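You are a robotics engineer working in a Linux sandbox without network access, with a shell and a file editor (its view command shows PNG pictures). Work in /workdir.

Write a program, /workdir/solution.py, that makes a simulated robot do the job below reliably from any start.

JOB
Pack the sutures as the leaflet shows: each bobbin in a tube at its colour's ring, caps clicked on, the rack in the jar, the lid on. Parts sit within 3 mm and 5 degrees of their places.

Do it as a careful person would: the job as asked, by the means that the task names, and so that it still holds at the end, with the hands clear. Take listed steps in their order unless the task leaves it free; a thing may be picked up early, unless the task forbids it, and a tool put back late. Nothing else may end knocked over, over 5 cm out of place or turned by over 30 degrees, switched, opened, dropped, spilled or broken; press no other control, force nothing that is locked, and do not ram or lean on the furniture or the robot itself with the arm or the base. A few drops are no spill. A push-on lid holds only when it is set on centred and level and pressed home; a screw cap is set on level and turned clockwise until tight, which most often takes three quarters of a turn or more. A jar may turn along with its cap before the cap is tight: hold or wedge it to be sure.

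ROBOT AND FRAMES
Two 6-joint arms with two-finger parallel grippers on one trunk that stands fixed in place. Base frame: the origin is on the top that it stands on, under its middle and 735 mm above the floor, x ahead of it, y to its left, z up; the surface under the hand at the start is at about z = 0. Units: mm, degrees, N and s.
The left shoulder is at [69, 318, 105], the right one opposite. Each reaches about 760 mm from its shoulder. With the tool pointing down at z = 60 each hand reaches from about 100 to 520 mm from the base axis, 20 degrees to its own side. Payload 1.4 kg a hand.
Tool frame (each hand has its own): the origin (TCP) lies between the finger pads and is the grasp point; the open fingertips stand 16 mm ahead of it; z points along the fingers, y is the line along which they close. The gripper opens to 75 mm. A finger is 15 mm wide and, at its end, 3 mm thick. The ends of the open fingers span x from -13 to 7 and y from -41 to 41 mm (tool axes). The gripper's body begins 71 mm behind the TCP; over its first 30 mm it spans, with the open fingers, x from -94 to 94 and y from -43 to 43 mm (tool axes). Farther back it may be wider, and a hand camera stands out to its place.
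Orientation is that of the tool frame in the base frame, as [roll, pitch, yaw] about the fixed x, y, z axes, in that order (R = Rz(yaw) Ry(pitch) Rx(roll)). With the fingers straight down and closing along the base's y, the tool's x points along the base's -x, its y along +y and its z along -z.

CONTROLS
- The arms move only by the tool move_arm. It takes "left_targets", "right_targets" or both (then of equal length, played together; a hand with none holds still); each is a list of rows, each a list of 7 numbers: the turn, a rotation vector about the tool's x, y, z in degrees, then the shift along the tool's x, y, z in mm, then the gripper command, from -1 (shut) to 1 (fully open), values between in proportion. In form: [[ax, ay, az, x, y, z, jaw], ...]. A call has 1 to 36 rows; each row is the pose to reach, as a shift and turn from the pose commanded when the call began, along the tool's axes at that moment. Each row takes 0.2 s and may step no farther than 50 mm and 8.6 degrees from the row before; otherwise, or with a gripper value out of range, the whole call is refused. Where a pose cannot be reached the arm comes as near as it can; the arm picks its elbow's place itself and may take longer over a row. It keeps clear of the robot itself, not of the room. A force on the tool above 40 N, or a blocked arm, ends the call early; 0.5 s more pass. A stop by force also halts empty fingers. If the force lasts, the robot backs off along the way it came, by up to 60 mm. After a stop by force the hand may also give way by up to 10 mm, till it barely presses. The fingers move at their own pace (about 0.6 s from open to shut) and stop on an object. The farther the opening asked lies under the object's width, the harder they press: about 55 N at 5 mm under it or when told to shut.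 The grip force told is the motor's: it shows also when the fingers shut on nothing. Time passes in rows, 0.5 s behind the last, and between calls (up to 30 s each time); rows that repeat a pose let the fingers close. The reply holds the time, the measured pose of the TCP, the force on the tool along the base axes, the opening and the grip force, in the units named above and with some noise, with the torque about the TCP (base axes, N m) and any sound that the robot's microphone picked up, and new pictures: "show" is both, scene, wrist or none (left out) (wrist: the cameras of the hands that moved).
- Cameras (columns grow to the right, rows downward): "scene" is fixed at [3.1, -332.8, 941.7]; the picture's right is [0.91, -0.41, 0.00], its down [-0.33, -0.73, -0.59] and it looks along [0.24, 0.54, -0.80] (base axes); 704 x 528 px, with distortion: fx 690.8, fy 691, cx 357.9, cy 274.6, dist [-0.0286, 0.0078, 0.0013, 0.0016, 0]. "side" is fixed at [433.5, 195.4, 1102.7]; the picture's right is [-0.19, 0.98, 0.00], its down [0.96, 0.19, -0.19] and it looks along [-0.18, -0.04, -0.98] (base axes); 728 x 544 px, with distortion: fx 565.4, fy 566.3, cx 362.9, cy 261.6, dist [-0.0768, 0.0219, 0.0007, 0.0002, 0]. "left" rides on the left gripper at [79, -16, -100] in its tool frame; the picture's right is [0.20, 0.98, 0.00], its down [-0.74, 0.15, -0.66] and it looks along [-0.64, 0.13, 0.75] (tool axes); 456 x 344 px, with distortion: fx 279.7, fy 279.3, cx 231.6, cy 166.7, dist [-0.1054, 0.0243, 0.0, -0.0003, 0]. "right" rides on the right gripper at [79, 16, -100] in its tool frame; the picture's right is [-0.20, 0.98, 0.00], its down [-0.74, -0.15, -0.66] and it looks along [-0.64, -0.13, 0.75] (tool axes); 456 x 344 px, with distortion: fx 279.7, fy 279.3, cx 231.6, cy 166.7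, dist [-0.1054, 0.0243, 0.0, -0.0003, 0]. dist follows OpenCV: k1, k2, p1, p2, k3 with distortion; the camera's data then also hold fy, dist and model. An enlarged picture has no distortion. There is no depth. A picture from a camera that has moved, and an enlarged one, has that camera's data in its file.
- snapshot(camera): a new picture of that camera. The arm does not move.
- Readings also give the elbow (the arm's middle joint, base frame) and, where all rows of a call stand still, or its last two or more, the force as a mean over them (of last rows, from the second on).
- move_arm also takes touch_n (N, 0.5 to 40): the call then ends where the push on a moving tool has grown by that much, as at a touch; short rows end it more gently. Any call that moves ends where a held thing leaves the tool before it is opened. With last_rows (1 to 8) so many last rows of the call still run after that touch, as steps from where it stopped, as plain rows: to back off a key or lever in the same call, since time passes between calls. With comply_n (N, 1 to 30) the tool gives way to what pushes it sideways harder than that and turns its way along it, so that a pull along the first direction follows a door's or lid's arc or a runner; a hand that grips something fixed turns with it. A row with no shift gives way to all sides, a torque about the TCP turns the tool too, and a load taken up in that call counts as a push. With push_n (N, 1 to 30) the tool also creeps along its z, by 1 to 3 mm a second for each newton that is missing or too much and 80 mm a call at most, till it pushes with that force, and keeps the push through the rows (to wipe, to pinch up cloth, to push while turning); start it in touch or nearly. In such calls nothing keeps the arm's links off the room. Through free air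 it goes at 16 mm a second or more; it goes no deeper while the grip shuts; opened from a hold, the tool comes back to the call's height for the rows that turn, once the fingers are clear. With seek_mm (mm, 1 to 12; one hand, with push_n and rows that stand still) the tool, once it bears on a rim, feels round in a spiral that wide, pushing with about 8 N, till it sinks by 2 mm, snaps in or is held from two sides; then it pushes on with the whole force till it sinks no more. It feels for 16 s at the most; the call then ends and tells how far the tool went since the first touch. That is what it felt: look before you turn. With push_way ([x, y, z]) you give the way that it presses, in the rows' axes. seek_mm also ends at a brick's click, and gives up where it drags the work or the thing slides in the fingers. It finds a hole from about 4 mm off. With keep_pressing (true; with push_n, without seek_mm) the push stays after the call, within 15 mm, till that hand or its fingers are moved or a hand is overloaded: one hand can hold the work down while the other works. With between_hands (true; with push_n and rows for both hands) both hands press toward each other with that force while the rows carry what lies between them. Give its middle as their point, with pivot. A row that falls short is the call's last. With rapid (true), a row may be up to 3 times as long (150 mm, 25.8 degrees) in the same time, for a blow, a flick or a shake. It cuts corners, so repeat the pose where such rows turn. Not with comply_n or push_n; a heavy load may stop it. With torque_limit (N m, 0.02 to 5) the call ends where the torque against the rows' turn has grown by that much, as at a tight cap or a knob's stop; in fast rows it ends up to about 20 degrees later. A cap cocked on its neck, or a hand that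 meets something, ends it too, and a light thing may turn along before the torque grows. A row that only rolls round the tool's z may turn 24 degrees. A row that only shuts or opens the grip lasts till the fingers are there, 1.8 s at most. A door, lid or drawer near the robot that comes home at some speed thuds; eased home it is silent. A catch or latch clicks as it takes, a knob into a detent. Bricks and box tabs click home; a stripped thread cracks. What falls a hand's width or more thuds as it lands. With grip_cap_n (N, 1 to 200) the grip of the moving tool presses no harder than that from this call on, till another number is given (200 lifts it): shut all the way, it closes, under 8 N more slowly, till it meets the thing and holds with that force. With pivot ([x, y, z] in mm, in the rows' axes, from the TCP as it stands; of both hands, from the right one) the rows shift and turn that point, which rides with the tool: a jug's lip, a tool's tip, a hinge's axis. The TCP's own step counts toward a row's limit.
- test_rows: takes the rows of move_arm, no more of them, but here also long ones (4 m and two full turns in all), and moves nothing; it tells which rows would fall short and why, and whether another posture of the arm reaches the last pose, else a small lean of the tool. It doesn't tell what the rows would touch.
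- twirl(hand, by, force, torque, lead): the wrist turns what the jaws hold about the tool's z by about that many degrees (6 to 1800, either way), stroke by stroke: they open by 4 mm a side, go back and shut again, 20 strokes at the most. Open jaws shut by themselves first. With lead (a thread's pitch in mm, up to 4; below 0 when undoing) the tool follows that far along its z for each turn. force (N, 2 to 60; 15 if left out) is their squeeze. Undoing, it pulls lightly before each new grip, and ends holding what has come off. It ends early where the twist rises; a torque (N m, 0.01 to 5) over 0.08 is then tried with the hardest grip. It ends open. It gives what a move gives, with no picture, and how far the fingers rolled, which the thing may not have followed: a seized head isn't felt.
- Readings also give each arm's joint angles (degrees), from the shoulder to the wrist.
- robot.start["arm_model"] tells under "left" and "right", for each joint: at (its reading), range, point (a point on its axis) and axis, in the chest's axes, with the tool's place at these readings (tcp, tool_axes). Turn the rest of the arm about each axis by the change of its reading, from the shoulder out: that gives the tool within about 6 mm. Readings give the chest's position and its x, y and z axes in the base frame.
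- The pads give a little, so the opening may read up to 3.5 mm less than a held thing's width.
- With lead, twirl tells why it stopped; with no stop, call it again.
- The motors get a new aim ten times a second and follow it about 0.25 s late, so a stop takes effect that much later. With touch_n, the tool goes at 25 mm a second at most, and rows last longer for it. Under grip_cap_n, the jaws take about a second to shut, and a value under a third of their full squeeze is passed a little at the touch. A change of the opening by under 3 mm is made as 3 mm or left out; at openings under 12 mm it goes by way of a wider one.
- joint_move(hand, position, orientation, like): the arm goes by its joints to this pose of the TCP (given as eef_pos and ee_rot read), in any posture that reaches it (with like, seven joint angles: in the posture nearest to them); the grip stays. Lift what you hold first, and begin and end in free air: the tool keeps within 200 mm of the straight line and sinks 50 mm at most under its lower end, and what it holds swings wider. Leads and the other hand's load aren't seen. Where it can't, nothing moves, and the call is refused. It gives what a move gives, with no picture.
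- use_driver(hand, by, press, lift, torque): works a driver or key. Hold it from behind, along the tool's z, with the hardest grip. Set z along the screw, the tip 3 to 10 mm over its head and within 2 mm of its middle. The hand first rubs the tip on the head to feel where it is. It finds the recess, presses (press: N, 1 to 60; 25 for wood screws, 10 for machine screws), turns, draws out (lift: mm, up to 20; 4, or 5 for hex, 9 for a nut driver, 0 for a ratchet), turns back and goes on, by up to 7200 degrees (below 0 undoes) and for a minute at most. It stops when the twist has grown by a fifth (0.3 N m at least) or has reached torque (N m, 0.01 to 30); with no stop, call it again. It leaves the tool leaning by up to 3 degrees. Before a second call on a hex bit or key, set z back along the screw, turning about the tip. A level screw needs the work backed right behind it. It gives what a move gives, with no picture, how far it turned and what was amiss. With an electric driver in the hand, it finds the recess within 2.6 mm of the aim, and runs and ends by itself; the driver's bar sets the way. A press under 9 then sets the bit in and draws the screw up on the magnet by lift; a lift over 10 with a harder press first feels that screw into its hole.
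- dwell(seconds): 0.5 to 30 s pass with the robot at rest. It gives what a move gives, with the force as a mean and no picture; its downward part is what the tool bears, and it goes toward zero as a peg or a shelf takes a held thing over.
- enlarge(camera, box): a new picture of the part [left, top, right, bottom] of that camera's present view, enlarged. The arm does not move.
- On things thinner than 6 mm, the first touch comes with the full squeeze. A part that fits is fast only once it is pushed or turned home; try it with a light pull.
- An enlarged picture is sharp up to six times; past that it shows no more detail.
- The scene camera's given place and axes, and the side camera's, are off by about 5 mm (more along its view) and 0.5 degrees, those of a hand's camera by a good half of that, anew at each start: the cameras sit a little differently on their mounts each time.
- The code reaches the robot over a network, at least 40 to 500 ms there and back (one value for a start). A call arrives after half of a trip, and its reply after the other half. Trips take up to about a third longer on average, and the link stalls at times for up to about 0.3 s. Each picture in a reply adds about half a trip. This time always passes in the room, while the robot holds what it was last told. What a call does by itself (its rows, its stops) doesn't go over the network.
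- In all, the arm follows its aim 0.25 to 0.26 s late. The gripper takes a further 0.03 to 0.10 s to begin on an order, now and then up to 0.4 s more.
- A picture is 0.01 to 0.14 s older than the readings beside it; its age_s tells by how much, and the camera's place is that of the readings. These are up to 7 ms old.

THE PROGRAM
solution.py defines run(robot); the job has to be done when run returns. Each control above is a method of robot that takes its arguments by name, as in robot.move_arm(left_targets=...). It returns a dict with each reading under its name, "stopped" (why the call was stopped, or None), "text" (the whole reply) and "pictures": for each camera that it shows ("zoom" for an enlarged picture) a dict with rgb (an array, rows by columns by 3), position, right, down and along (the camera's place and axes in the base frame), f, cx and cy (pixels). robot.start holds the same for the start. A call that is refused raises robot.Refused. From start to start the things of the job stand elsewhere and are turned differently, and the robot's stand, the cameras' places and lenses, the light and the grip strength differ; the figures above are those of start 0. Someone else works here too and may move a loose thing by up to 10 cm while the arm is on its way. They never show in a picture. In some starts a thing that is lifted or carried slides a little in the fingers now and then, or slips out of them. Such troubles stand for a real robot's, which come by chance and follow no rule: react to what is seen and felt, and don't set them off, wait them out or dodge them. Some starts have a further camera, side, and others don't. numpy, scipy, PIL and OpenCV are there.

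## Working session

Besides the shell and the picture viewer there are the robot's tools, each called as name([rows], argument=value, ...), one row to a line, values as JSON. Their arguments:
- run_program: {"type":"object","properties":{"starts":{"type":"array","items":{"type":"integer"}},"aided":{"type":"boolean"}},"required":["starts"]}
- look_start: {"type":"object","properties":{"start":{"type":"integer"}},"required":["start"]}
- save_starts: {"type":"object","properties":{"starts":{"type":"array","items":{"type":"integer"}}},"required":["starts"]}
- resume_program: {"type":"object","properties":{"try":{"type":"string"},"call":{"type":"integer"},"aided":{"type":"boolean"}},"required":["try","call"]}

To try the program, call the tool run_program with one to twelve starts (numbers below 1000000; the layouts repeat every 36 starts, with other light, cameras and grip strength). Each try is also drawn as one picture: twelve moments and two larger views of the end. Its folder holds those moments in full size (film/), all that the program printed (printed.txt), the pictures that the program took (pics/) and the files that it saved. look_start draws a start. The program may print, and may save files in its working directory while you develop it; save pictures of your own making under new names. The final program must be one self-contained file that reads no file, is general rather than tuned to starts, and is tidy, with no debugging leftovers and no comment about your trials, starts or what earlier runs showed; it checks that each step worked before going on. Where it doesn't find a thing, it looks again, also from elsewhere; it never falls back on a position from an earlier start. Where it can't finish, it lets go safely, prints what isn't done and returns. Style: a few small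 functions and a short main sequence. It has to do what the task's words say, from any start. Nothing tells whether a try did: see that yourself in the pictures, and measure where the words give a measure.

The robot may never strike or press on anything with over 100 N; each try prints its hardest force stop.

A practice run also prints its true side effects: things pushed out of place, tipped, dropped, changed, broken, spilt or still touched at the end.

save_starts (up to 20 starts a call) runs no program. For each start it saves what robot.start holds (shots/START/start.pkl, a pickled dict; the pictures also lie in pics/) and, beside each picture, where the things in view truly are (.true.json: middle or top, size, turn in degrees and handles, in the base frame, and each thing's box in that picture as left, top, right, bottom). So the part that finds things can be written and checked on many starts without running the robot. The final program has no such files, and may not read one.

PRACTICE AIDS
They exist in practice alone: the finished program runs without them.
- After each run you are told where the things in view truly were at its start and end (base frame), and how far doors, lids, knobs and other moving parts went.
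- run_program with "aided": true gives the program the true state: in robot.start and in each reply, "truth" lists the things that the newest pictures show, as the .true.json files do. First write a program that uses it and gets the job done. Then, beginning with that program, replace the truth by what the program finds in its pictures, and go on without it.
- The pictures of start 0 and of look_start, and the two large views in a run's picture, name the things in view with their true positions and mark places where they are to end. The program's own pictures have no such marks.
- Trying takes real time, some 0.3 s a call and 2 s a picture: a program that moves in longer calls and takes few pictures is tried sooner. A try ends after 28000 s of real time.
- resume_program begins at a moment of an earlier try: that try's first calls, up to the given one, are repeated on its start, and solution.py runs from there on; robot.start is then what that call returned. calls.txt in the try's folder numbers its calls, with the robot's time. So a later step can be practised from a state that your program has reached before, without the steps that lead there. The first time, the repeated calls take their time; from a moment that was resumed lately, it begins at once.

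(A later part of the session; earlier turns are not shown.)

run_program(starts=[5,12,18,20,21,22,23,25,28,31,32,33], aided=true)

```text
start 5: the program ran to its end; ended at 1296 s after 680 calls; force stops 0; side effects: none; picture: runs/018_start5/film.png
truly, at the start (base frame, mm): tube rack middle [288.0, 126.0, 59.0], turned -142.0 degrees; suture tube middle [448.0, 360.0, 41.0], turned -1.0 degrees; suture bobbin middle [306.0, 346.0, 35.0], turned -15.0 degrees; suture tube middle [447.0, 320.0, 41.0], turned -1.0 degrees; suture bobbin middle [338.0, 461.0, 35.0], turned -15.0 degrees; suture tube middle [447.0, 280.0, 41.0], turned -1.0 degrees; suture bobbin middle [285.0, 268.0, 35.0], turned -15.0 degrees; suture tube middle [447.0, 240.0, 41.0], turned -1.0 degrees; suture bobbin middle [328.0, 423.0, 35.0], turned -15.0 degrees; suture tube middle [446.0, 200.0, 41.0], turned -1.0 degrees; suture bobbin middle [296.0, 307.0, 35.0], turned -15.0 degrees; suture tube middle [446.0, 160.0, 41.0], turned -1.0 degrees; suture bobbin middle [317.0, 384.0, 35.0], turned -15.0 degrees; soaking jar middle [451.0, -237.0, 67.0], turned 42.0 degrees; steel lid middle [435.0, -12.0, 19.0], turned 10.0 degrees; tube cap middle [193.0, -81.0, 12.0], turned 34.0 degrees
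truly, at the end (base frame, mm): tube rack middle [451.0, -238.0, 64.0], turned 165.0 degrees; suture tube middle [421.0, -246.0, 45.0], turned -140.0 degrees; suture bobbin middle [460.0, -207.0, 43.0], turned -148.0 degrees; suture tube middle [443.0, -268.0, 45.0], turned -72.0 degrees; suture bobbin middle [427.0, -216.0, 43.0], turned -108.0 degrees; suture tube middle [473.0, -260.0, 45.0], turned -12.0 degrees; suture bobbin middle [421.0, -246.0, 43.0], turned -95.0 degrees; suture tube middle [481.0, -229.0, 45.0], turned -130.0 degrees; suture bobbin middle [444.0, -268.0, 43.0], turned -81.0 degrees; suture tube middle [428.0, -216.0, 45.0], turned -62.0 degrees; suture bobbin middle [473.0, -261.0, 43.0], turned -117.0 degrees; suture tube middle [459.0, -207.0, 45.0], turned -73.0 degrees; suture bobbin middle [481.0, -230.0, 43.0], turned -85.0 degrees; soaking jar middle [451.0, -237.0, 67.0], turned 42.0 degrees; steel lid middle [451.0, -237.0, 145.0], turned -20.0 degrees; tube cap middle [473.0, -260.0, 78.0], turned 14.0 degrees

start 12: the program ran to its end; ended at 1342 s after 736 calls; force stops 0; side effects: none; picture: runs/018_start12/film.png
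truly, at the start (base frame, mm): tube rack middle [228.0, 213.0, 59.0], turned 35.0 degrees; suture tube middle [386.0, 548.0, 41.0], turned 22.0 degrees; suture bobbin middle [282.0, 440.0, 35.0], turned 2.0 degrees; suture tube middle [401.0, 511.0, 41.0], turned 22.0 degrees; suture bobbin middle [278.0, 560.0, 35.0], turned 2.0 degrees; suture tube middle [416.0, 474.0, 41.0], turned 22.0 degrees; suture bobbin middle [284.0, 360.0, 35.0], turned 2.0 degrees; suture tube middle [431.0, 437.0, 41.0], turned 22.0 degrees; suture bobbin middle [280.0, 520.0, 35.0], turned 2.0 degrees; suture tube middle [446.0, 400.0, 41.0], turned 22.0 degrees; suture bobbin middle [283.0, 400.0, 35.0], turned 2.0 degrees; suture tube middle [461.0, 362.0, 41.0], turned 22.0 degrees; suture bobbin middle [281.0, 480.0, 35.0], turned 2.0 degrees; soaking jar middle [497.0, -124.0, 67.0], turned -160.0 degrees; steel lid middle [417.0, 77.0, 19.0], turned 6.0 degrees; tube cap middle [234.0, 72.0, 12.0], turned -33.0 degrees
truly, at the end (base frame, mm): tube rack middle [492.0, -124.0, 64.0], turned -14.0 degrees; suture tube middle [499.0, -94.0, 45.0], turned -136.0 degrees; suture bobbin middle [484.0, -154.0, 43.0], turned -88.0 degrees; suture tube middle [523.0, -116.0, 45.0], turned -128.0 degrees; suture bobbin middle [515.0, -147.0, 43.0], turned 148.0 degrees; suture tube middle [484.0, -155.0, 45.0], turned -73.0 degrees; suture bobbin middle [522.0, -115.0, 43.0], turned -105.0 degrees; suture tube middle [515.0, -147.0, 45.0], turned -6.0 degrees; suture bobbin middle [500.0, -94.0, 43.0], turned -169.0 degrees; suture tube middle [462.0, -133.0, 45.0], turned -19.0 degrees; suture bobbin middle [470.0, -102.0, 43.0], turned -94.0 degrees; suture tube middle [469.0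, -102.0, 45.0], turned -48.0 degrees; suture bobbin middle [462.0, -133.0, 43.0], turned -99.0 degrees; soaking jar middle [492.0, -124.0, 67.0], turned -158.0 degrees; steel lid middle [493.0, -123.0, 145.0], turned -23.0 degrees; tube cap middle [523.0, -116.0, 78.0], turned -13.0 degrees

start 18: the program ran to its end; ended at 1474 s after 759 calls; force stops 0; side effects: none; picture: runs/018_start18/film.png
truly, at the start (base frame, mm): tube rack middle [291.0, 237.0, 59.0], turned -90.0 degrees; suture tube middle [406.0, 562.0, 41.0], turned 11.0 degrees; suture bobbin middle [245.0, 409.0, 35.0], turned 18.0 degrees; suture tube middle [413.0, 523.0, 41.0], turned 11.0 degrees; suture bobbin middle [209.0, 524.0, 35.0], turned 18.0 degrees; suture tube middle [421.0, 484.0, 41.0], turned 11.0 degrees; suture bobbin middle [270.0, 333.0, 35.0], turned 18.0 degrees; suture tube middle [428.0, 444.0, 41.0], turned 11.0 degrees; suture bobbin middle [221.0, 485.0, 35.0], turned 18.0 degrees; suture tube middle [436.0, 405.0, 41.0], turned 11.0 degrees; suture bobbin middle [258.0, 371.0, 35.0], turned 18.0 degrees; suture tube middle [444.0, 366.0, 41.0], turned 11.0 degrees; suture bobbin middle [233.0, 447.0, 35.0], turned 18.0 degrees; soaking jar middle [530.0, -114.0, 67.0], turned 12.0 degrees; steel lid middle [365.0, 70.0, 19.0], turned -12.0 degrees; tube cap middle [177.0, 86.0, 12.0], turned -6.0 degrees
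truly, at the end (base frame, mm): tube rack middle [529.0, -114.0, 64.0], turned -142.0 degrees; suture tube middle [541.0, -85.0, 45.0], turned -131.0 degrees; suture bobbin middle [510.0, -90.0, 43.0], turned -66.0 degrees; suture tube middle [510.0, -89.0, 45.0], turned -45.0 degrees; suture bobbin middle [499.0, -118.0, 43.0], turned -103.0 degrees; suture tube middle [498.0, -118.0, 45.0], turned -28.0 degrees; suture bobbin middle [518.0, -143.0, 43.0], turned -6.0 degrees; suture tube middle [560.0, -110.0, 45.0], turned -142.0 degrees; suture bobbin middle [549.0, -139.0, 43.0], turned -38.0 degrees; suture tube middle [517.0, -143.0, 45.0], turned -93.0 degrees; suture bobbin middle [560.0, -110.0, 43.0], turned -97.0 degrees; suture tube middle [548.0, -139.0, 45.0], turned -22.0 degrees; suture bobbin middle [541.0, -86.0, 43.0], turned -102.0 degrees; soaking jar middle [531.0, -114.0, 67.0], turned 12.0 degrees; steel lid middle [530.0, -114.0, 145.0], turned -38.0 degrees; tube cap middle [541.0, -85.0, 78.0], turned 75.0 degrees

start 20: the program ran to its end; ended at 1197 s after 658 calls; force stops 0; side effects: none; picture: runs/018_start20/film.png
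truly, at the start (base frame, mm): tube rack middle [276.0, 155.0, 59.0], turned -97.0 degrees; suture tube middle [403.0, 434.0, 41.0], turned 5.0 degrees; suture bobbin middle [260.0, 359.0, 35.0], turned 11.0 degrees; suture tube middle [407.0, 394.0, 41.0], turned 5.0 degrees; suture bobbin middle [237.0, 477.0, 35.0], turned 11.0 degrees; suture tube middle [411.0, 355.0, 41.0], turned 5.0 degrees; suture bobbin middle [275.0, 280.0, 35.0], turned 11.0 degrees; suture tube middle [414.0, 315.0, 41.0], turned 5.0 degrees; suture bobbin middle [244.0, 437.0, 35.0], turned 11.0 degrees; suture tube middle [418.0, 275.0, 41.0], turned 5.0 degrees; suture bobbin middle [267.0, 320.0, 35.0], turned 11.0 degrees; suture tube middle [422.0, 235.0, 41.0], turned 5.0 degrees; suture bobbin middle [252.0, 398.0, 35.0], turned 11.0 degrees; soaking jar middle [378.0, -166.0, 67.0], turned 180.0 degrees; steel lid middle [417.0, 21.0, 19.0], turned 1.0 degrees; tube cap middle [210.0, 36.0, 12.0], turned -6.0 degrees
truly, at the end (base frame, mm): tube rack middle [377.0, -167.0, 64.0], turned -138.0 degrees; suture tube middle [347.0, -173.0, 45.0], turned -31.0 degrees; suture bobbin middle [355.0, -144.0, 43.0], turned -94.0 degrees; suture tube middle [408.0, -161.0, 45.0], turned -145.0 degrees; suture bobbin middle [347.0, -174.0, 43.0], turned -99.0 degrees; suture tube middle [368.0, -197.0, 45.0], turned -76.0 degrees; suture bobbin middle [368.0, -198.0, 43.0], turned -62.0 degrees; suture tube middle [398.0, -191.0, 45.0], turned -6.0 degrees; suture bobbin middle [398.0, -191.0, 43.0], turned -179.0 degrees; suture tube middle [387.0, -137.0, 45.0], turned -86.0 degrees; suture bobbin middle [409.0, -162.0, 43.0], turned -101.0 degrees; suture tube middle [356.0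, -144.0, 45.0], turned -45.0 degrees; suture bobbin middle [386.0, -136.0, 43.0], turned -102.0 degrees; soaking jar middle [378.0, -166.0, 67.0], turned 180.0 degrees; steel lid middle [377.0, -167.0, 145.0], turned -19.0 degrees; tube cap middle [408.0, -161.0, 78.0], turned 24.0 degrees

start 21: the program ran to its end; ended at 1270 s after 750 calls; force stops 1, the hardest at 42 N; side effects: none; picture: runs/018_start21/film.png
truly, at the start (base frame, mm): tube rack middle [371.0, 82.0, 59.0], turned 172.0 degrees; suture tube middle [443.0, 396.0, 41.0], turned 5.0 degrees; suture bobbin middle [268.0, 293.0, 35.0], turned -23.0 degrees; suture tube middle [446.0, 356.0, 41.0], turned 5.0 degrees; suture bobbin middle [315.0, 404.0, 35.0], turned -23.0 degrees; suture tube middle [450.0, 316.0, 41.0], turned 5.0 degrees; suture bobbin middle [237.0, 220.0, 35.0], turned -23.0 degrees; suture tube middle [453.0, 277.0, 41.0], turned 5.0 degrees; suture bobbin middle [299.0, 367.0, 35.0], turned -23.0 degrees; suture tube middle [456.0, 237.0, 41.0], turned 5.0 degrees; suture bobbin middle [253.0, 257.0, 35.0], turned -23.0 degrees; suture tube middle [460.0, 197.0, 41.0], turned 5.0 degrees; suture bobbin middle [284.0, 330.0, 35.0], turned -23.0 degrees; soaking jar middle [399.0, -308.0, 67.0], turned 29.0 degrees; steel lid middle [371.0, -111.0, 19.0], turned -32.0 degrees; tube cap middle [132.0, 39.0, 12.0], turned 13.0 degrees
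truly, at the end (base frame, mm): tube rack middle [399.0, -307.0, 64.0], turned 121.0 degrees; suture tube middle [372.0, -323.0, 45.0], turned -114.0 degrees; suture bobbin middle [426.0, -292.0, 43.0], turned -118.0 degrees; suture tube middle [427.0, -322.0, 45.0], turned -5.0 degrees; suture bobbin middle [399.0, -274.0, 43.0], turned -125.0 degrees; suture tube middle [400.0, -338.0, 45.0], turned -56.0 degrees; suture bobbin middle [372.0, -291.0, 43.0], turned -137.0 degrees; suture tube middle [372.0, -292.0, 45.0], turned -55.0 degrees; suture bobbin middle [372.0, -322.0, 43.0], turned -100.0 degrees; suture tube middle [427.0, -291.0, 45.0], turned -125.0 degrees; suture bobbin middle [400.0, -339.0, 43.0], turned -76.0 degrees; suture tube middle [399.0, -275.0, 45.0], turned -58.0 degrees; suture bobbin middle [427.0, -323.0, 43.0], turned -170.0 degrees; soaking jar middle [399.0, -308.0, 67.0], turned 29.0 degrees; steel lid middle [398.0, -309.0, 145.0], turned -62.0 degrees; tube cap middle [427.0, -322.0, 78.0], turned 15.0 degrees

start 22: the program ran to its end; ended at 1229 s after 741 calls; force stops 0; side effects: none; picture: runs/018_start22/film.png
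truly, at the start (base frame, mm): tube rack middle [313.0, 149.0, 59.0], turned 95.0 degrees; suture tube middle [365.0, 451.0, 41.0], turned 0.0 degrees; suture bobbin middle [224.0, 322.0, 35.0], turned -10.0 degrees; suture tube middle [366.0, 411.0, 41.0], turned 0.0 degrees; suture bobbin middle [246.0, 440.0, 35.0], turned -10.0 degrees; suture tube middle [366.0, 371.0, 41.0], turned 0.0 degrees; suture bobbin middle [210.0, 243.0, 35.0], turned -10.0 degrees; suture tube middle [366.0, 331.0, 41.0], turned 0.0 degrees; suture bobbin middle [239.0, 400.0, 35.0], turned -10.0 degrees; suture tube middle [366.0, 291.0, 41.0], turned 0.0 degrees; suture bobbin middle [217.0, 282.0, 35.0], turned -10.0 degrees; suture tube middle [366.0, 251.0, 41.0], turned 0.0 degrees; suture bobbin middle [232.0, 361.0, 35.0], turned -10.0 degrees; soaking jar middle [519.0, -256.0, 67.0], turned -15.0 degrees; steel lid middle [439.0, -42.0, 19.0], turned 0.0 degrees; tube cap middle [232.0, -24.0, 12.0], turned 16.0 degrees
truly, at the end (base frame, mm): tube rack middle [519.0, -256.0, 64.0], turned 50.0 degrees; suture tube middle [514.0, -287.0, 45.0], turned -104.0 degrees; suture bobbin middle [543.0, -276.0, 43.0], turned -170.0 degrees; suture tube middle [495.0, -235.0, 45.0], turned -67.0 degrees; suture bobbin middle [549.0, -245.0, 43.0], turned -140.0 degrees; suture tube middle [524.0, -224.0, 45.0], turned -121.0 degrees; suture bobbin middle [524.0, -224.0, 43.0], turned -109.0 degrees; suture tube middle [548.0, -245.0, 45.0], turned -160.0 degrees; suture bobbin middle [495.0, -236.0, 43.0], turned -109.0 degrees; suture tube middle [543.0, -276.0, 45.0], turned -6.0 degrees; suture bobbin middle [490.0, -267.0, 43.0], turned -84.0 degrees; suture tube middle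 [490.0, -267.0, 45.0], turned -135.0 degrees; suture bobbin middle [515.0, -287.0, 43.0], turned -137.0 degrees; soaking jar middle [519.0, -256.0, 67.0], turned -15.0 degrees; steel lid middle [520.0, -257.0, 145.0], turned -22.0 degrees; tube cap middle [548.0, -245.0, 78.0], turned 50.0 degrees

start 23: the program ran to its end; ended at 1366 s after 724 calls; force stops 0; side effects: none; picture: runs/018_start23/film.png
truly, at the start (base frame, mm): tube rack middle [338.0, 123.0, 59.0], turned -1.0 degrees; suture tube middle [367.0, 415.0, 41.0], turned 13.0 degrees; suture bobbin middle [270.0, 333.0, 35.0], turned 4.0 degrees; suture tube middle [376.0, 376.0, 41.0], turned 13.0 degrees; suture bobbin middle [263.0, 453.0, 35.0], turned 4.0 degrees; suture tube middle [385.0, 337.0, 41.0], turned 13.0 degrees; suture bobbin middle [275.0, 253.0, 35.0], turned 4.0 degrees; suture tube middle [393.0, 297.0, 41.0], turned 13.0 degrees; suture bobbin middle [265.0, 413.0, 35.0], turned 4.0 degrees; suture tube middle [402.0, 258.0, 41.0], turned 13.0 degrees; suture bobbin middle [273.0, 293.0, 35.0], turned 4.0 degrees; suture tube middle [411.0, 219.0, 41.0], turned 13.0 degrees; suture bobbin middle [268.0, 373.0, 35.0], turned 4.0 degrees; soaking jar middle [514.0, -235.0, 67.0], turned 52.0 degrees; steel lid middle [340.0, -138.0, 19.0], turned 172.0 degrees; tube cap middle [129.0, 35.0, 12.0], turned 19.0 degrees
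truly, at the end (base frame, mm): tube rack middle [516.0, -236.0, 64.0], turned -54.0 degrees; suture tube middle [544.0, -249.0, 45.0], turned 1.0 degrees; suture bobbin middle [490.0, -255.0, 43.0], turned -64.0 degrees; suture tube middle [519.0, -267.0, 45.0], turned -42.0 degrees; suture tube middle [490.0, -255.0, 45.0], turned -110.0 degrees; suture bobbin middle [544.0, -248.0, 43.0], turned -104.0 degrees; suture tube middle [487.0, -223.0, 45.0], turned -50.0 degrees; suture bobbin middle [540.0, -217.0, 43.0], turned -161.0 degrees; suture tube middle [512.0, -205.0, 45.0], turned -47.0 degrees; suture bobbin middle [512.0, -205.0, 43.0], turned -80.0 degrees; suture tube middle [540.0, -217.0, 45.0], turned -117.0 degrees; suture bobbin middle [487.0, -222.0, 43.0], turned -65.0 degrees; soaking jar middle [516.0, -235.0, 67.0], turned 52.0 degrees; steel lid middle [516.0, -237.0, 145.0], turned 152.0 degrees; tube cap middle [519.0, -267.0, 78.0], turned -42.0 degrees; tube cap middle [490.0, -255.0, 78.0], turned -102.0 degrees

start 25: the program ran to its end; ended at 1191 s after 691 calls; force stops 0; side effects: none; picture: runs/018_start25/film.png
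truly, at the start (base frame, mm): tube rack middle [292.0, 187.0, 59.0], turned -91.0 degrees; suture tube middle [458.0, 480.0, 41.0], turned -2.0 degrees; suture bobbin middle [243.0, 432.0, 35.0], turned -32.0 degrees; suture tube middle [456.0, 440.0, 41.0], turned -2.0 degrees; suture bobbin middle [307.0, 534.0, 35.0], turned -32.0 degrees; suture tube middle [455.0, 400.0, 41.0], turned -2.0 degrees; suture bobbin middle [200.0, 365.0, 35.0], turned -32.0 degrees; suture tube middle [453.0, 360.0, 41.0], turned -2.0 degrees; suture bobbin middle [286.0, 500.0, 35.0], turned -32.0 degrees; suture tube middle [452.0, 320.0, 41.0], turned -2.0 degrees; suture bobbin middle [222.0, 398.0, 35.0], turned -32.0 degrees; suture tube middle [450.0, 280.0, 41.0], turned -2.0 degrees; suture bobbin middle [264.0, 466.0, 35.0], turned -32.0 degrees; soaking jar middle [482.0, -116.0, 67.0], turned -28.0 degrees; steel lid middle [431.0, 81.0, 19.0], turned 5.0 degrees; tube cap middle [252.0, 39.0, 12.0], turned -17.0 degrees
truly, at the end (base frame, mm): tube rack middle [481.0, -116.0, 64.0], turned -131.0 degrees; suture tube middle [457.0, -95.0, 45.0], turned -74.0 degrees; suture bobbin middle [458.0, -96.0, 43.0], turned -119.0 degrees; suture tube middle [487.0, -84.0, 45.0], turned -102.0 degrees; suture bobbin middle [452.0, -126.0, 43.0], turned -136.0 degrees; suture tube middle [511.0, -106.0, 45.0], turned -132.0 degrees; suture bobbin middle [476.0, -147.0, 43.0], turned -141.0 degrees; suture tube middle [452.0, -126.0, 45.0], turned -31.0 degrees; suture bobbin middle [505.0, -136.0, 43.0], turned 157.0 degrees; suture tube middle [476.0, -147.0, 45.0], turned -73.0 degrees; suture bobbin middle [511.0, -106.0, 43.0], turned -173.0 degrees; suture tube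 middle [505.0, -137.0, 45.0], turned -8.0 degrees; suture bobbin middle [488.0, -85.0, 43.0], turned -163.0 degrees; soaking jar middle [482.0, -116.0, 67.0], turned -28.0 degrees; steel lid middle [482.0, -116.0, 145.0], turned -25.0 degrees; tube cap middle [511.0, -106.0, 78.0], turned 12.0 degrees

start 28: the program ran to its end; ended at 557 s after 193 calls; force stops 0; side effects: none; picture: runs/018_start28/film.png
truly, at the start (base frame, mm): tube rack middle [325.0, 240.0, 59.0], turned -92.0 degrees; suture tube middle [461.0, 543.0, 41.0], turned -24.0 degrees; suture bobbin middle [201.0, 348.0, 35.0], turned -8.0 degrees; suture tube middle [445.0, 506.0, 41.0], turned -24.0 degrees; suture bobbin middle [217.0, 467.0, 35.0], turned -8.0 degrees; suture tube middle [429.0, 470.0, 41.0], turned -24.0 degrees; suture bobbin middle [190.0, 269.0, 35.0], turned -8.0 degrees; suture tube middle [413.0, 433.0, 41.0], turned -24.0 degrees; suture bobbin middle [212.0, 427.0, 35.0], turned -8.0 degrees; suture tube middle [397.0, 396.0, 41.0], turned -24.0 degrees; suture bobbin middle [195.0, 308.0, 35.0], turned -8.0 degrees; suture tube middle [381.0, 360.0, 41.0], turned -24.0 degrees; suture bobbin middle [206.0, 387.0, 35.0], turned -8.0 degrees; soaking jar middle [446.0, -149.0, 67.0], turned 149.0 degrees; steel lid middle [444.0, 110.0, 19.0], turned 8.0 degrees; tube cap middle [252.0, 90.0, 12.0], turned 4.0 degrees
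truly, at the end (base frame, mm): tube rack middle [325.0, 240.0, 59.0], turned -92.0 degrees; suture tube middle [461.0, 543.0, 41.0], turned -24.0 degrees; suture bobbin middle [201.0, 348.0, 35.0], turned -8.0 degrees; suture tube middle [445.0, 506.0, 41.0], turned -24.0 degrees; suture bobbin middle [217.0, 467.0, 35.0], turned -8.0 degrees; suture tube middle [429.0, 470.0, 41.0], turned -24.0 degrees; suture bobbin middle [190.0, 269.0, 35.0], turned -8.0 degrees; suture tube middle [413.0, 433.0, 41.0], turned -24.0 degrees; suture bobbin middle [212.0, 427.0, 35.0], turned -8.0 degrees; suture tube middle [397.0, 396.0, 41.0], turned -24.0 degrees; suture bobbin middle [195.0, 308.0, 35.0], turned -8.0 degrees; suture tube middle [381.0, 360.0, 41.0], turned -24.0 degrees; suture bobbin middle [206.0, 387.0, 35.0], turned -8.0 degrees; soaking jar middle [446.0, -149.0, 67.0], turned 149.0 degrees; steel lid middle [444.0, 110.0, 19.0], turned 8.0 degrees; tube cap middle [252.0, 90.0, 12.0], turned 4.0 degrees
Stopped: the fingers have missed the tube. Not done: the tubes in the rack, the bobbins in the tubes, the caps on the tubes, the rack in the jar, the lid on the jar.

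start 31: the program ran to its end; ended at 1468 s after 671 calls; force stops 0; side effects: none; picture: runs/018_start31/film.png
truly, at the start (base frame, mm): tube rack middle [290.0, 114.0, 59.0], turned -71.0 degrees; suture tube middle [478.0, 399.0, 41.0], turned -16.0 degrees; suture bobbin middle [230.0, 336.0, 35.0], turned -27.0 degrees; suture tube middle [467.0, 361.0, 41.0], turned -16.0 degrees; suture bobbin middle [284.0, 443.0, 35.0], turned -27.0 degrees; suture tube middle [456.0, 322.0, 41.0], turned -16.0 degrees; suture bobbin middle [194.0, 264.0, 35.0], turned -27.0 degrees; suture tube middle [445.0, 284.0, 41.0], turned -16.0 degrees; suture bobbin middle [266.0, 407.0, 35.0], turned -27.0 degrees; suture tube middle [434.0, 245.0, 41.0], turned -16.0 degrees; suture bobbin middle [212.0, 300.0, 35.0], turned -27.0 degrees; suture tube middle [423.0, 207.0, 41.0], turned -16.0 degrees; suture bobbin middle [248.0, 371.0, 35.0], turned -27.0 degrees; soaking jar middle [492.0, -233.0, 67.0], turned 101.0 degrees; steel lid middle [438.0, 72.0, 19.0], turned 7.0 degrees; tube cap middle [212.0, -30.0, 12.0], turned 10.0 degrees
truly, at the end (base frame, mm): tube rack middle [491.0, -232.0, 64.0], turned -121.0 degrees; suture tube middle [492.0, -201.0, 45.0], turned -113.0 degrees; suture bobbin middle [464.0, -216.0, 43.0], turned 168.0 degrees; suture tube middle [518.0, -218.0, 45.0], turned -151.0 degrees; suture bobbin middle [463.0, -248.0, 43.0], turned -97.0 degrees; suture tube middle [464.0, -216.0, 45.0], turned -51.0 degrees; suture bobbin middle [490.0, -265.0, 43.0], turned -115.0 degrees; suture tube middle [463.0, -248.0, 45.0], turned -126.0 degrees; suture bobbin middle [519.0, -250.0, 43.0], turned 166.0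 degrees; suture tube middle [491.0, -264.0, 45.0], turned -64.0 degrees; suture tube middle [518.0, -249.0, 45.0], turned -5.0 degrees; suture bobbin middle [493.0, -201.0, 43.0], turned -158.0 degrees; soaking jar middle [493.0, -233.0, 67.0], turned 101.0 degrees; steel lid middle [492.0, -233.0, 145.0], turned -23.0 degrees; tube cap middle [518.0, -249.0, 78.0], turned 81.0 degrees; tube cap middle [492.0, -201.0, 78.0], turned 1.0 degrees

start 32: the program ran to its end; ended at 2497 s after 1519 calls; force stops 0; side effects: none; picture: runs/018_start32/film.png
truly, at the start (base frame, mm): tube rack middle [264.0, 125.0, 59.0], turned -48.0 degrees; suture tube middle [404.0, 342.0, 41.0], turned 2.0 degrees; suture bobbin middle [298.0, 351.0, 35.0], turned 14.0 degrees; suture tube middle [406.0, 302.0, 41.0], turned 2.0 degrees; suture bobbin middle [269.0, 467.0, 35.0], turned 14.0 degrees; suture tube middle [408.0, 262.0, 41.0], turned 2.0 degrees; suture bobbin middle [317.0, 273.0, 35.0], turned 14.0 degrees; suture tube middle [409.0, 222.0, 41.0], turned 2.0 degrees; suture bobbin middle [278.0, 428.0, 35.0], turned 14.0 degrees; suture tube middle [411.0, 182.0, 41.0], turned 2.0 degrees; suture bobbin middle [307.0, 312.0, 35.0], turned 14.0 degrees; suture tube middle [413.0, 142.0, 41.0], turned 2.0 degrees; suture bobbin middle [288.0, 389.0, 35.0], turned 14.0 degrees; soaking jar middle [542.0, -157.0, 67.0], turned 89.0 degrees; steel lid middle [445.0, -2.0, 19.0], turned 15.0 degrees; tube cap middle [211.0, -70.0, 12.0], turned 16.0 degrees
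truly, at the end (base frame, mm): tube rack middle [288.0, 100.0, 59.0], turned -47.0 degrees; suture tube middle [311.0, 122.0, 40.0], turned -107.0 degrees; suture bobbin middle [265.0, 78.0, 38.0], turned -31.0 degrees; suture tube middle [317.0, 91.0, 40.0], turned 9.0 degrees; suture bobbin middle [294.0, 69.0, 38.0], turned -61.0 degrees; suture tube middle [294.0, 69.0, 40.0], turned -36.0 degrees; suture bobbin middle [317.0, 91.0, 38.0], turned 24.0 degrees; suture tube middle [264.0, 79.0, 40.0], turned 35.0 degrees; suture bobbin middle [311.0, 122.0, 38.0], turned -62.0 degrees; suture tube middle [280.0, 131.0, 40.0], turned -107.0 degrees; suture bobbin middle [279.0, 131.0, 38.0], turned -136.0 degrees; suture tube middle [257.0, 109.0, 40.0], turned -85.0 degrees; suture bobbin middle [257.0, 109.0, 38.0], turned -55.0 degrees; soaking jar middle [542.0, -157.0, 67.0], turned 89.0 degrees; steel lid middle [445.0, -2.0, 19.0], turned 15.0 degrees; tube cap middle [211.0, -70.0, 12.0], turned 16.0 degrees
Stopped: the cap does not go in. Not done: the caps on the tubes, the rack in the jar, the lid on the jar.

start 33: the program ran to its end; ended at 1212 s after 674 calls; force stops 0; side effects: none; picture: runs/018_start33/film.png
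truly, at the start (base frame, mm): tube rack middle [317.0, 117.0, 59.0], turned -86.0 degrees; suture tube middle [467.0, 409.0, 41.0], turned -3.0 degrees; suture bobbin middle [298.0, 278.0, 35.0], turned 34.0 degrees; suture tube middle [465.0, 369.0, 41.0], turned -3.0 degrees; suture bobbin middle [231.0, 378.0, 35.0], turned 34.0 degrees; suture tube middle [463.0, 329.0, 41.0], turned -3.0 degrees; suture bobbin middle [342.0, 211.0, 35.0], turned 34.0 degrees; suture tube middle [461.0, 289.0, 41.0], turned -3.0 degrees; suture bobbin middle [253.0, 344.0, 35.0], turned 34.0 degrees; suture tube middle [459.0, 249.0, 41.0], turned -3.0 degrees; suture bobbin middle [320.0, 245.0, 35.0], turned 34.0 degrees; suture tube middle [457.0, 209.0, 41.0], turned -3.0 degrees; suture bobbin middle [276.0, 311.0, 35.0], turned 34.0 degrees; soaking jar middle [504.0, -168.0, 67.0], turned -91.0 degrees; steel lid middle [435.0, -10.0, 19.0], turned 0.0 degrees; tube cap middle [233.0, -67.0, 12.0], turned 15.0 degrees
truly, at the end (base frame, mm): tube rack middle [504.0, -168.0, 64.0], turned -125.0 degrees; suture tube middle [533.0, -155.0, 45.0], turned -152.0 degrees; suture bobbin middle [479.0, -150.0, 43.0], turned -40.0 degrees; suture tube middle [476.0, -181.0, 45.0], turned -10.0 degrees; suture bobbin middle [476.0, -182.0, 43.0], turned -83.0 degrees; suture tube middle [502.0, -199.0, 45.0], turned -63.0 degrees; suture bobbin middle [501.0, -200.0, 43.0], turned -18.0 degrees; suture tube middle [530.0, -186.0, 45.0], turned -10.0 degrees; suture bobbin middle [530.0, -187.0, 43.0], turned -143.0 degrees; suture tube middle [479.0, -149.0, 45.0], turned -51.0 degrees; suture bobbin middle [533.0, -156.0, 43.0], turned -17.0 degrees; suture tube middle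 [507.0, -136.0, 45.0], turned -75.0 degrees; suture bobbin middle [507.0, -137.0, 43.0], turned -90.0 degrees; soaking jar middle [503.0, -168.0, 67.0], turned -91.0 degrees; steel lid middle [504.0, -169.0, 145.0], turned -20.0 degrees; tube cap middle [530.0, -186.0, 78.0], turned -5.0 degrees
```

```bash
cd /workdir; cat src/c_vision.py src/d_arm.py src/e_plan.py
```

```text
# ---------------------------------------------------------------- seeing

DOUBT = 0.008   # the share of its outline that makes up for finding a thing 1 mm from where it was


def camera_pose(shot):
    pose = shift(*shot["position"])
    pose[:3, :3] = Rotation.from_matrix(np.array([shot["right"], shot["down"], shot["along"]]).T).as_matrix()
    return pose


def sample(image, at, border=cv2.BORDER_REPLICATE):
    return cv2.remap(image, np.float32(at.real), np.float32(at.imag), cv2.INTER_LINEAR, borderMode=border)


class Picture:
    """An enlarged picture, which has no distortion, and the pose of its camera."""

    def __init__(self, shot, camera):
        self.shot, self.camera = shot, camera
        self.image = cv2.GaussianBlur(np.sqrt(128 * shot["rgb"].astype(np.float32)), (0, 0), 0.7)
        self.grain = max(0.3, 1.3 * np.median(norm(self.image[2::8, ::4] - self.image[:-2:8, ::4], axis=2)))
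        tensor = ((cv2.Sobel(self.image, -1, 1, 0) + 1j * cv2.Sobel(self.image, -1, 0, 1)) ** 2).sum(2) / 64
        self.normals = np.dstack([tensor.real, tensor.imag]) / (abs(tensor) + self.grain ** 2 / 3)[..., None]

    def project(self, points):
        x, y, z = np.moveaxis((points - self.camera[:3, 3]) @ self.camera[:3, :3], -1, 0)
        return (x + 1j * y) / np.maximum(z, 1) * self.shot["f"] + complex(self.shot["cx"], self.shot["cy"])

    def shows(self, at, margin=2):
        height, width = self.image.shape[:2]
        return (at.real > margin) & (at.imag > margin) & (at.real < width - margin) & (at.imag < height - margin)

    def pixel(self, pose):
        """The width of a pixel at this pose."""
        return norm((pose - self.camera)[:3, 3]) / self.shot["f"]

    def trace(self, shape, pose):
        """The shape's outline, where it lies in the picture, and its normals there."""
        points, directions = shape.outline((inv(pose) @ self.camera)[:3, 3])
        at, beside = (self.project(transform(pose, points + step * directions)) for step in (0, 0.1))
        return points, at, 1j * np.exp(1j * np.angle(beside - at))

    def match(self, shape, pose, shifts):
        """How well the outline runs along edges (up to 1), for each shift in the pose's own axes."""
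        points, _, normal = self.trace(shape, pose)
        seen = sample(self.normals, self.project(transform(pose, points + shifts[:, None])), cv2.BORDER_CONSTANT)
        return (seen[..., 0] @ (normal ** 2).real + seen[..., 1] @ (normal ** 2).imag) / len(points)

    def edges(self, at, normal, reach):
        """Offsets along each normal, and for each how surely an edge lies there (0 to 1)."""
        offsets = np.arange(-reach - 1.5, reach + 1.6, 0.5)
        level = sum(sample(self.image, at[:, None] + normal[:, None] * (offsets + 1j * aside)) for aside in range(-2, 3))
        slope = norm(level[:, 4:] - level[:, :-4], axis=2) / 5
        middle = slope[:, 1:-1]
        peaks = (middle >= slope[:, :-2]) & (middle > slope[:, 2:]) & self.shows(at)[:, None]
        return offsets[3:-3], peaks * middle ** 4 / (middle ** 4 + (2.5 * self.grain) ** 4)

    def colour(self, points):
        return np.median(sample(self.image, self.project(points)[None])[0], axis=0)

    def fit(self, shape, start, spread, pivot=np.eye(4), widths=(3, 2, 1.5, 1, 1)):
        """Move a pose till the shape's outline lies on edges. Returns it with the share of outline found.

        The spread tells how far it may be off along, and turned about, the axes of a pivot that rides on it.
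        """
        def moved(motion):
            return start @ pivot @ to_pose(motion) @ inv(pivot)

        motion, prior = np.zeros(6), np.diag(1 / np.square(spread))
        for width in widths:
            points, at, normal = self.trace(shape, moved(motion))
            nearby = np.array([moved(motion + step) for step in 0.01 * np.eye(6)])
            slopes = ((self.project(transform(nearby, points)) - at) / normal).real.T / 0.01
            offsets, sureness = self.edges(at, normal, round(3 * width))
            step = np.zeros(6)
            for _ in range(5):
                share = sureness * np.exp(-0.5 * ((offsets - (slopes @ step)[:, None]) / width) ** 2)
                total = share.sum(1) + 1e-9
                weighted = slopes.T * total / (total + 0.3) / (2 * width) ** 2
                step = np.linalg.solve(weighted @ slopes + prior, weighted @ (share @ offsets / total) - prior @ motion)
            motion += step
        return moved(motion), share.max(1).sum() / max(self.shows(at).sum(), min(0.3 * len(at), 70))

    def locate(self, shape, guess, reach, spread):
        """Fit a shape that stands up to reach beside the guess."""
        step = max(1.5 * self.pixel(guess), reach / 50)
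        shifts = space(square(0, reach, step).ravel(), 0)
        matches = self.match(shape, guess, shifts) - DOUBT * norm(shifts, axis=1)
        return self.fit(shape, guess @ shift(*shifts[matches.argmax()]), spread)


def square(middle, half, step):
    line = step * np.arange(-(half // step), half // step + 1)
    return middle + line + 1j * line[:, None]


def score_map(picture, shape, z, grid, size=40):
    """The match for the shape standing at each spot of the grid."""
    score = np.zeros(grid.shape, np.float32)
    for row, column in product(range(0, len(grid), size), repeat=2):
        patch = np.s_[row:row + size, column:column + size]
        middle, spots = grid[patch].mean(), grid[patch]
        if picture.shows(picture.project(space(spots[::13, ::13], z + shape.top / 2))).any():
            score[patch] = picture.match(shape, standing(middle, z), space(spots.ravel() - middle, 0)).reshape(spots.shape)
    return score


def pattern_map(score, step, slots, period):
    """For each spot, the best mean score over a turned pattern of slots, and that turn."""
    span = max(abs(slots).max(), 1)
    pad, size = int(span / step) + 2, len(score)
    padded = np.pad(maximum_filter(score, 2), pad)
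    best, yaws = np.zeros_like(score), np.zeros_like(score)
    for yaw in np.arange(0, period, 57 * step / span):
        corners = np.round(slots * polar(yaw) / step + 0.5 + 0.5j) + pad * (1 + 1j)
        mean = sum(padded[int(at.imag):, int(at.real):][:size, :size] for at in corners) / len(slots)
        yaws[mean > best] = yaw
        best = np.maximum(best, mean)
    return best, yaws


def sightings(pictures, shape, grid, taken=()):
    """The likeliest places of a thing, best first, as (match, pose); taken cylinders are left out."""
    sign, step = SIGNS[shape], abs(grid[0, 1] - grid[0, 0])
    scores = [np.zeros(grid.shape, np.float32)] + [score_map(picture, sign.mark, sign.z, grid) for picture in pictures]
    if shape is JAR and len(pictures) > 1:      # the glass is so faint that two pictures have to agree
        score = np.sort(maximum_filter(scores, (1, 5, 5)), axis=0)[-2:].mean(0)
    else:
        score = np.max(scores, axis=0)
    for spot, radius, _ in taken:
        score[abs(grid - spot) < radius.real] = 0
    score, yaws = pattern_map(score, step, sign.slots, sign.period)
    for _ in range(4):
        best = score.argmax()
        yield score.flat[best], standing(grid.flat[best], 0, yaws.flat[best])
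        score[abs(grid - grid.flat[best]) < 60] = 0


# ---------------------------------------------------------------- moving

OPEN = 75.0
FREE_FORCE = 5.0        # what the joints' friction may show as a force in free air
SAFE_HEIGHT = 155.0     # over everything on the table
ERROR_SPREAD = np.array([0.7, 0.5, 0.5, 3, 2, 2.5] + [2, 2, 1, 0.15, 0.4, 0.01] + [0.7, 0.4, 0.7, 0.35, 0.35, 0.35])


def enlarge(robot, camera, target=None, half=0.0, pose=None):
    """An undistorted picture of the whole view, or of what lies within half of a target."""
    lens = robot.start["pictures"][camera]
    size = np.array(lens["rgb"].shape[1::-1])
    box = np.r_[0, 0, size]
    if target is not None:
        local = inv(pose) @ np.r_[target, 1]
        ray = local[:2] / max(local[2], 1)
        middle = lens["f"] * ray * (1 + lens["dist"][0] * min(1, ray @ ray)) + [lens["cx"], lens["cy"]]
        extent = size * np.clip(lens["f"] * half / max(local[2], 1) / size[1], 1 / 12, 1 / 2)
        middle = np.clip(middle, extent, size - extent)
        box = np.r_[middle - extent, middle + extent]
    return robot.enlarge(camera=camera, box=[float(edge) for edge in box])["pictures"]["zoom"]


class Arm:
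    """One arm, commanded in true poses: a model of its joint and camera errors corrects the readings."""

    def __init__(self, robot, hand):
        self.robot, self.hand = robot, hand
        self.side = 1 if hand == "left" else -1
        self.base = shift(60, 300 * self.side, 105)
        self.jaw, self.load, self.heard = OPEN, None, ""
        self.read(robot.start)
        self.aim = self.reading
        self.told_mount = inv(self.reading) @ camera_pose(robot.start["pictures"][hand])
        self.finger_mount = self.told_mount
        self.assume(np.zeros(len(ERROR_SPREAD)))

    def assume(self, errors):
        """Take these joint offsets, this error of the base (as seen at home) and this of the camera."""
        self.offsets = errors[:6]
        told, true = (shift(*forward(HOME + offsets)[:3, 3]) for offsets in (0, self.offsets))
        self.frame = self.base @ told @ to_pose(errors[6:12] + [0, 0, 0, 0, -0.7, 0]) @ inv(true)
        self.mount = to_pose(errors[12:]) @ self.finger_mount

    def read(self, reply):
        self.reading = shift(*reply[self.hand + "_eef_pos"])
        self.reading[:3, :3] = Rotation.from_euler("xyz", reply[self.hand + "_ee_rot"], degrees=True).as_matrix()
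        self.opening = reply[self.hand + "_opening"]
        self.force = np.array(reply[self.hand + "_force"])
        self.heard += reply.get("heard") or ""

    def true(self, reading):
        return self.frame @ forward(inverse(inv(self.base) @ reading) + self.offsets)

    @property
    def pose(self):
        return self.true(self.reading)

    @property
    def ceiling(self):
        """The height of the tool at which it and its load pass over everything."""
        return SAFE_HEIGHT + 11 + (self.load.shape.grip if self.load else 5)

    @property
    def tilt(self):
        """The hand's tilt at which its load stands upright."""
        return np.degrees(np.arctan2(-self.load.local[0, 2], -self.load.local[2, 2]))

    def joints(self, poses, stretch=516):
        return inverse(inv(self.frame) @ poses, stretch) - self.offsets

    def leeway(self, poses):
        """How far the joints stay from their limits."""
        joints = self.joints(poses)
        return np.minimum(joints - LOWEST, HIGHEST - joints).min(-1)

    def elbow_room(self, poses):
        """How far the camera, the hand and the fingertips stay from the arm's own foot and upper arm."""
        spheres = np.array([(79, -20 * self.side, -123, 23), (-15, 25, -59, 46), (-15, -25, -59, 46), (0, 0, 0, 15)])
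        swing, shoulder = np.moveaxis(self.joints(poses), -1, 0)[:2]
        gaps = []
        for link, low, high, radius in ((self.frame, -105, 26, 45),
                                        (self.frame @ spin(2, swing) @ shift(20) @ spin(1, shoulder), 0, 264, 42)):
            points = transform(inv(link) @ poses, spheres[:, :3])
            gaps.append(norm(points - space(0, np.clip(points[..., 2], low, high)), axis=-1) - radius - spheres[:, 3])
        return np.minimum(*gaps).min(-1)

    def look(self, target=None, half=0.0):
        shot = enlarge(self.robot, self.hand, target, half, self.pose @ self.mount)
        self.reading = camera_pose(shot) @ inv(self.told_mount)
        return Picture(shot, self.pose @ self.mount)

    def line(self, start, end, count=30):
        motion = to_motion(inv(start) @ end)
        poses = np.array([start @ to_pose(share * motion) for share in np.linspace(0, 1, count)])
        return np.clip(self.joints(poses, 513.7), LOWEST + 1, HIGHEST - 1)

    def play(self, legs, step, **options):
        """Follow legs of joint angles, in eased runs that each fit into a call and end at rest."""
        poses = []
        for leg in legs:
            leg = self.base @ forward(leg)
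            motions = to_motion(inv(leg[:-1]) @ leg[1:])
            effort = np.r_[0, np.cumsum(np.maximum(norm(motions[:, :3], axis=1) / step, norm(motions[:, 3:], axis=1) / 7))]
            starts, length = np.linspace(0, effort[-1], int(effort[-1] / 21) + 1, endpoint=False, retstep=True)
            eased = length * np.r_[np.sin(np.linspace(0, np.pi / 2, int(1.6 * length) + 2)[1:]) ** 2, 1]
            for start in starts:
                if len(poses) + len(eased) > 36:
                    self.follow(np.array(poses), **options)
                    poses = []
                places = np.minimum(np.interp(start + eased, effort, np.arange(len(leg))), len(motions) - 1e-6)
                poses += [leg[int(place)] @ to_pose(place % 1 * motions[int(place)]) for place in places]
        self.follow(np.array(poses), **options)

    def follow(self, poses, **options):
        """Send one call of rows, and keep track of the pose that the motors aim at."""
        motions = to_motion(inv(self.aim) @ poses)
        rows = [[*motion[3:], *motion[:3], 2 * self.jaw / OPEN - 1] for motion in motions.tolist()]
        try:
            reply = self.robot.move_arm(**{self.hand + "_targets": rows}, **options)
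        except self.robot.Refused as refusal:
            raise Trouble(refusal) from refusal
        self.read(reply)
        if reply["stopped"]:
            self.aim = self.reading
            raise Trouble(reply["stopped"])
        lag = to_motion(inv(poses[-1]) @ self.reading)
        trust = 0 if norm(self.force) > FREE_FORCE else 1 if norm(lag[:3]) > 3 else 0.3
        self.aim = poses[-1] @ to_pose(trust * lag)

    def glide(self, goal, step=12, **options):
        self.play([self.line(self.true(self.aim), goal)], step, **options)

    def settle(self, goal, tolerance=1.2):
        """Go straight to a pose, and again while the joints' friction leaves it short."""
        for _ in range(3):
            self.glide(goal)
            if norm((self.pose - goal)[:3, 3]) < tolerance or norm(self.force) > FREE_FORCE:
                break

    def travel(self, goal):
        """Go up, over and down."""
        up, down = (self.line(end, shift(z=max(0, self.ceiling - end[2, 3])) @ end) for end in (self.true(self.aim), goal))
        self.play([up, np.linspace(up[-1], down[-1], 40), down[::-1]], 30 if self.load else 40)

    def set_jaw(self, opening, **options):
        self.jaw = opening
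        self.follow(self.aim[None], **options)

    def park(self):
        """Fold the arm up where it points, then swing it outward."""
        folded = [np.array([swing, -25, 110, 80, 0, 0]) for swing in (self.joints(self.pose)[0], 60 * self.side)]
        for joints in folded:
            self.travel(self.frame @ forward(joints + self.offsets))


# ---------------------------------------------------------------- choosing how to hold the hand

PINCH = shift(-1, 0, 11)        # between the pads, near their tips
AZIMUTHS, TILTS = np.arange(-180, 180, 10), np.arange(-15, 71, 5)
HANDS = leaning(AZIMUTHS, TILTS[:, None]) @ inv(PINCH)


def strain(margin, scale):
    return np.where(margin > 0, np.exp(-np.maximum(margin, 0) / scale), np.inf)


def hand_room(poses, opening, posts):
    spheres = hand_spheres(opening)
    return clearance(transform(poses, spheres[:, :3]), spheres[:, 3], posts)


def hand_costs(arm, posts, pinch, aside, rise, opening, watched):
    """A cost for each tilt and azimuth of a hand that rises from a pinch and sees a watched point."""
    poses = shift(*pinch) @ HANDS @ shift(*aside)
    stroke = np.stack([poses, shift(z=rise) @ poses])
    askew = np.angle(polar(AZIMUTHS) / (complex(*pinch[:2]) - flat(arm.base)), deg=True)
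    cost = (strain(arm.leeway(stroke).min(0) - 1.5, 4) + strain(arm.elbow_room(stroke).min(0), 10)
            + ((TILTS[:, None] - 20) / 50) ** 2 + (askew / 150) ** 2)
    able = cost < np.inf
    posts = posts[abs(posts[:, 0] - complex(*pinch[:2])) - posts[:, 1].real < 220]
    cost[able] += 3 * strain(hand_room(poses[able], opening, posts) - 1.5, 2)
    cameras = stroke[1][able] @ arm.mount
    sight = watched + (cameras[:, None, :3, 3] - watched) * np.linspace(0.05, 0.7, 30)[:, None]
    screens = posts[posts[:, 2].real > watched[2] + 10] + [0, 9, 0]
    _, up, ahead = transform(inv(cameras), watched[None])[:, 0].T
    cost[able] += strain(clearance(sight, 0, screens) + 3, 3) + strain(up / ahead + 0.54, 0.03)
    return cost
```

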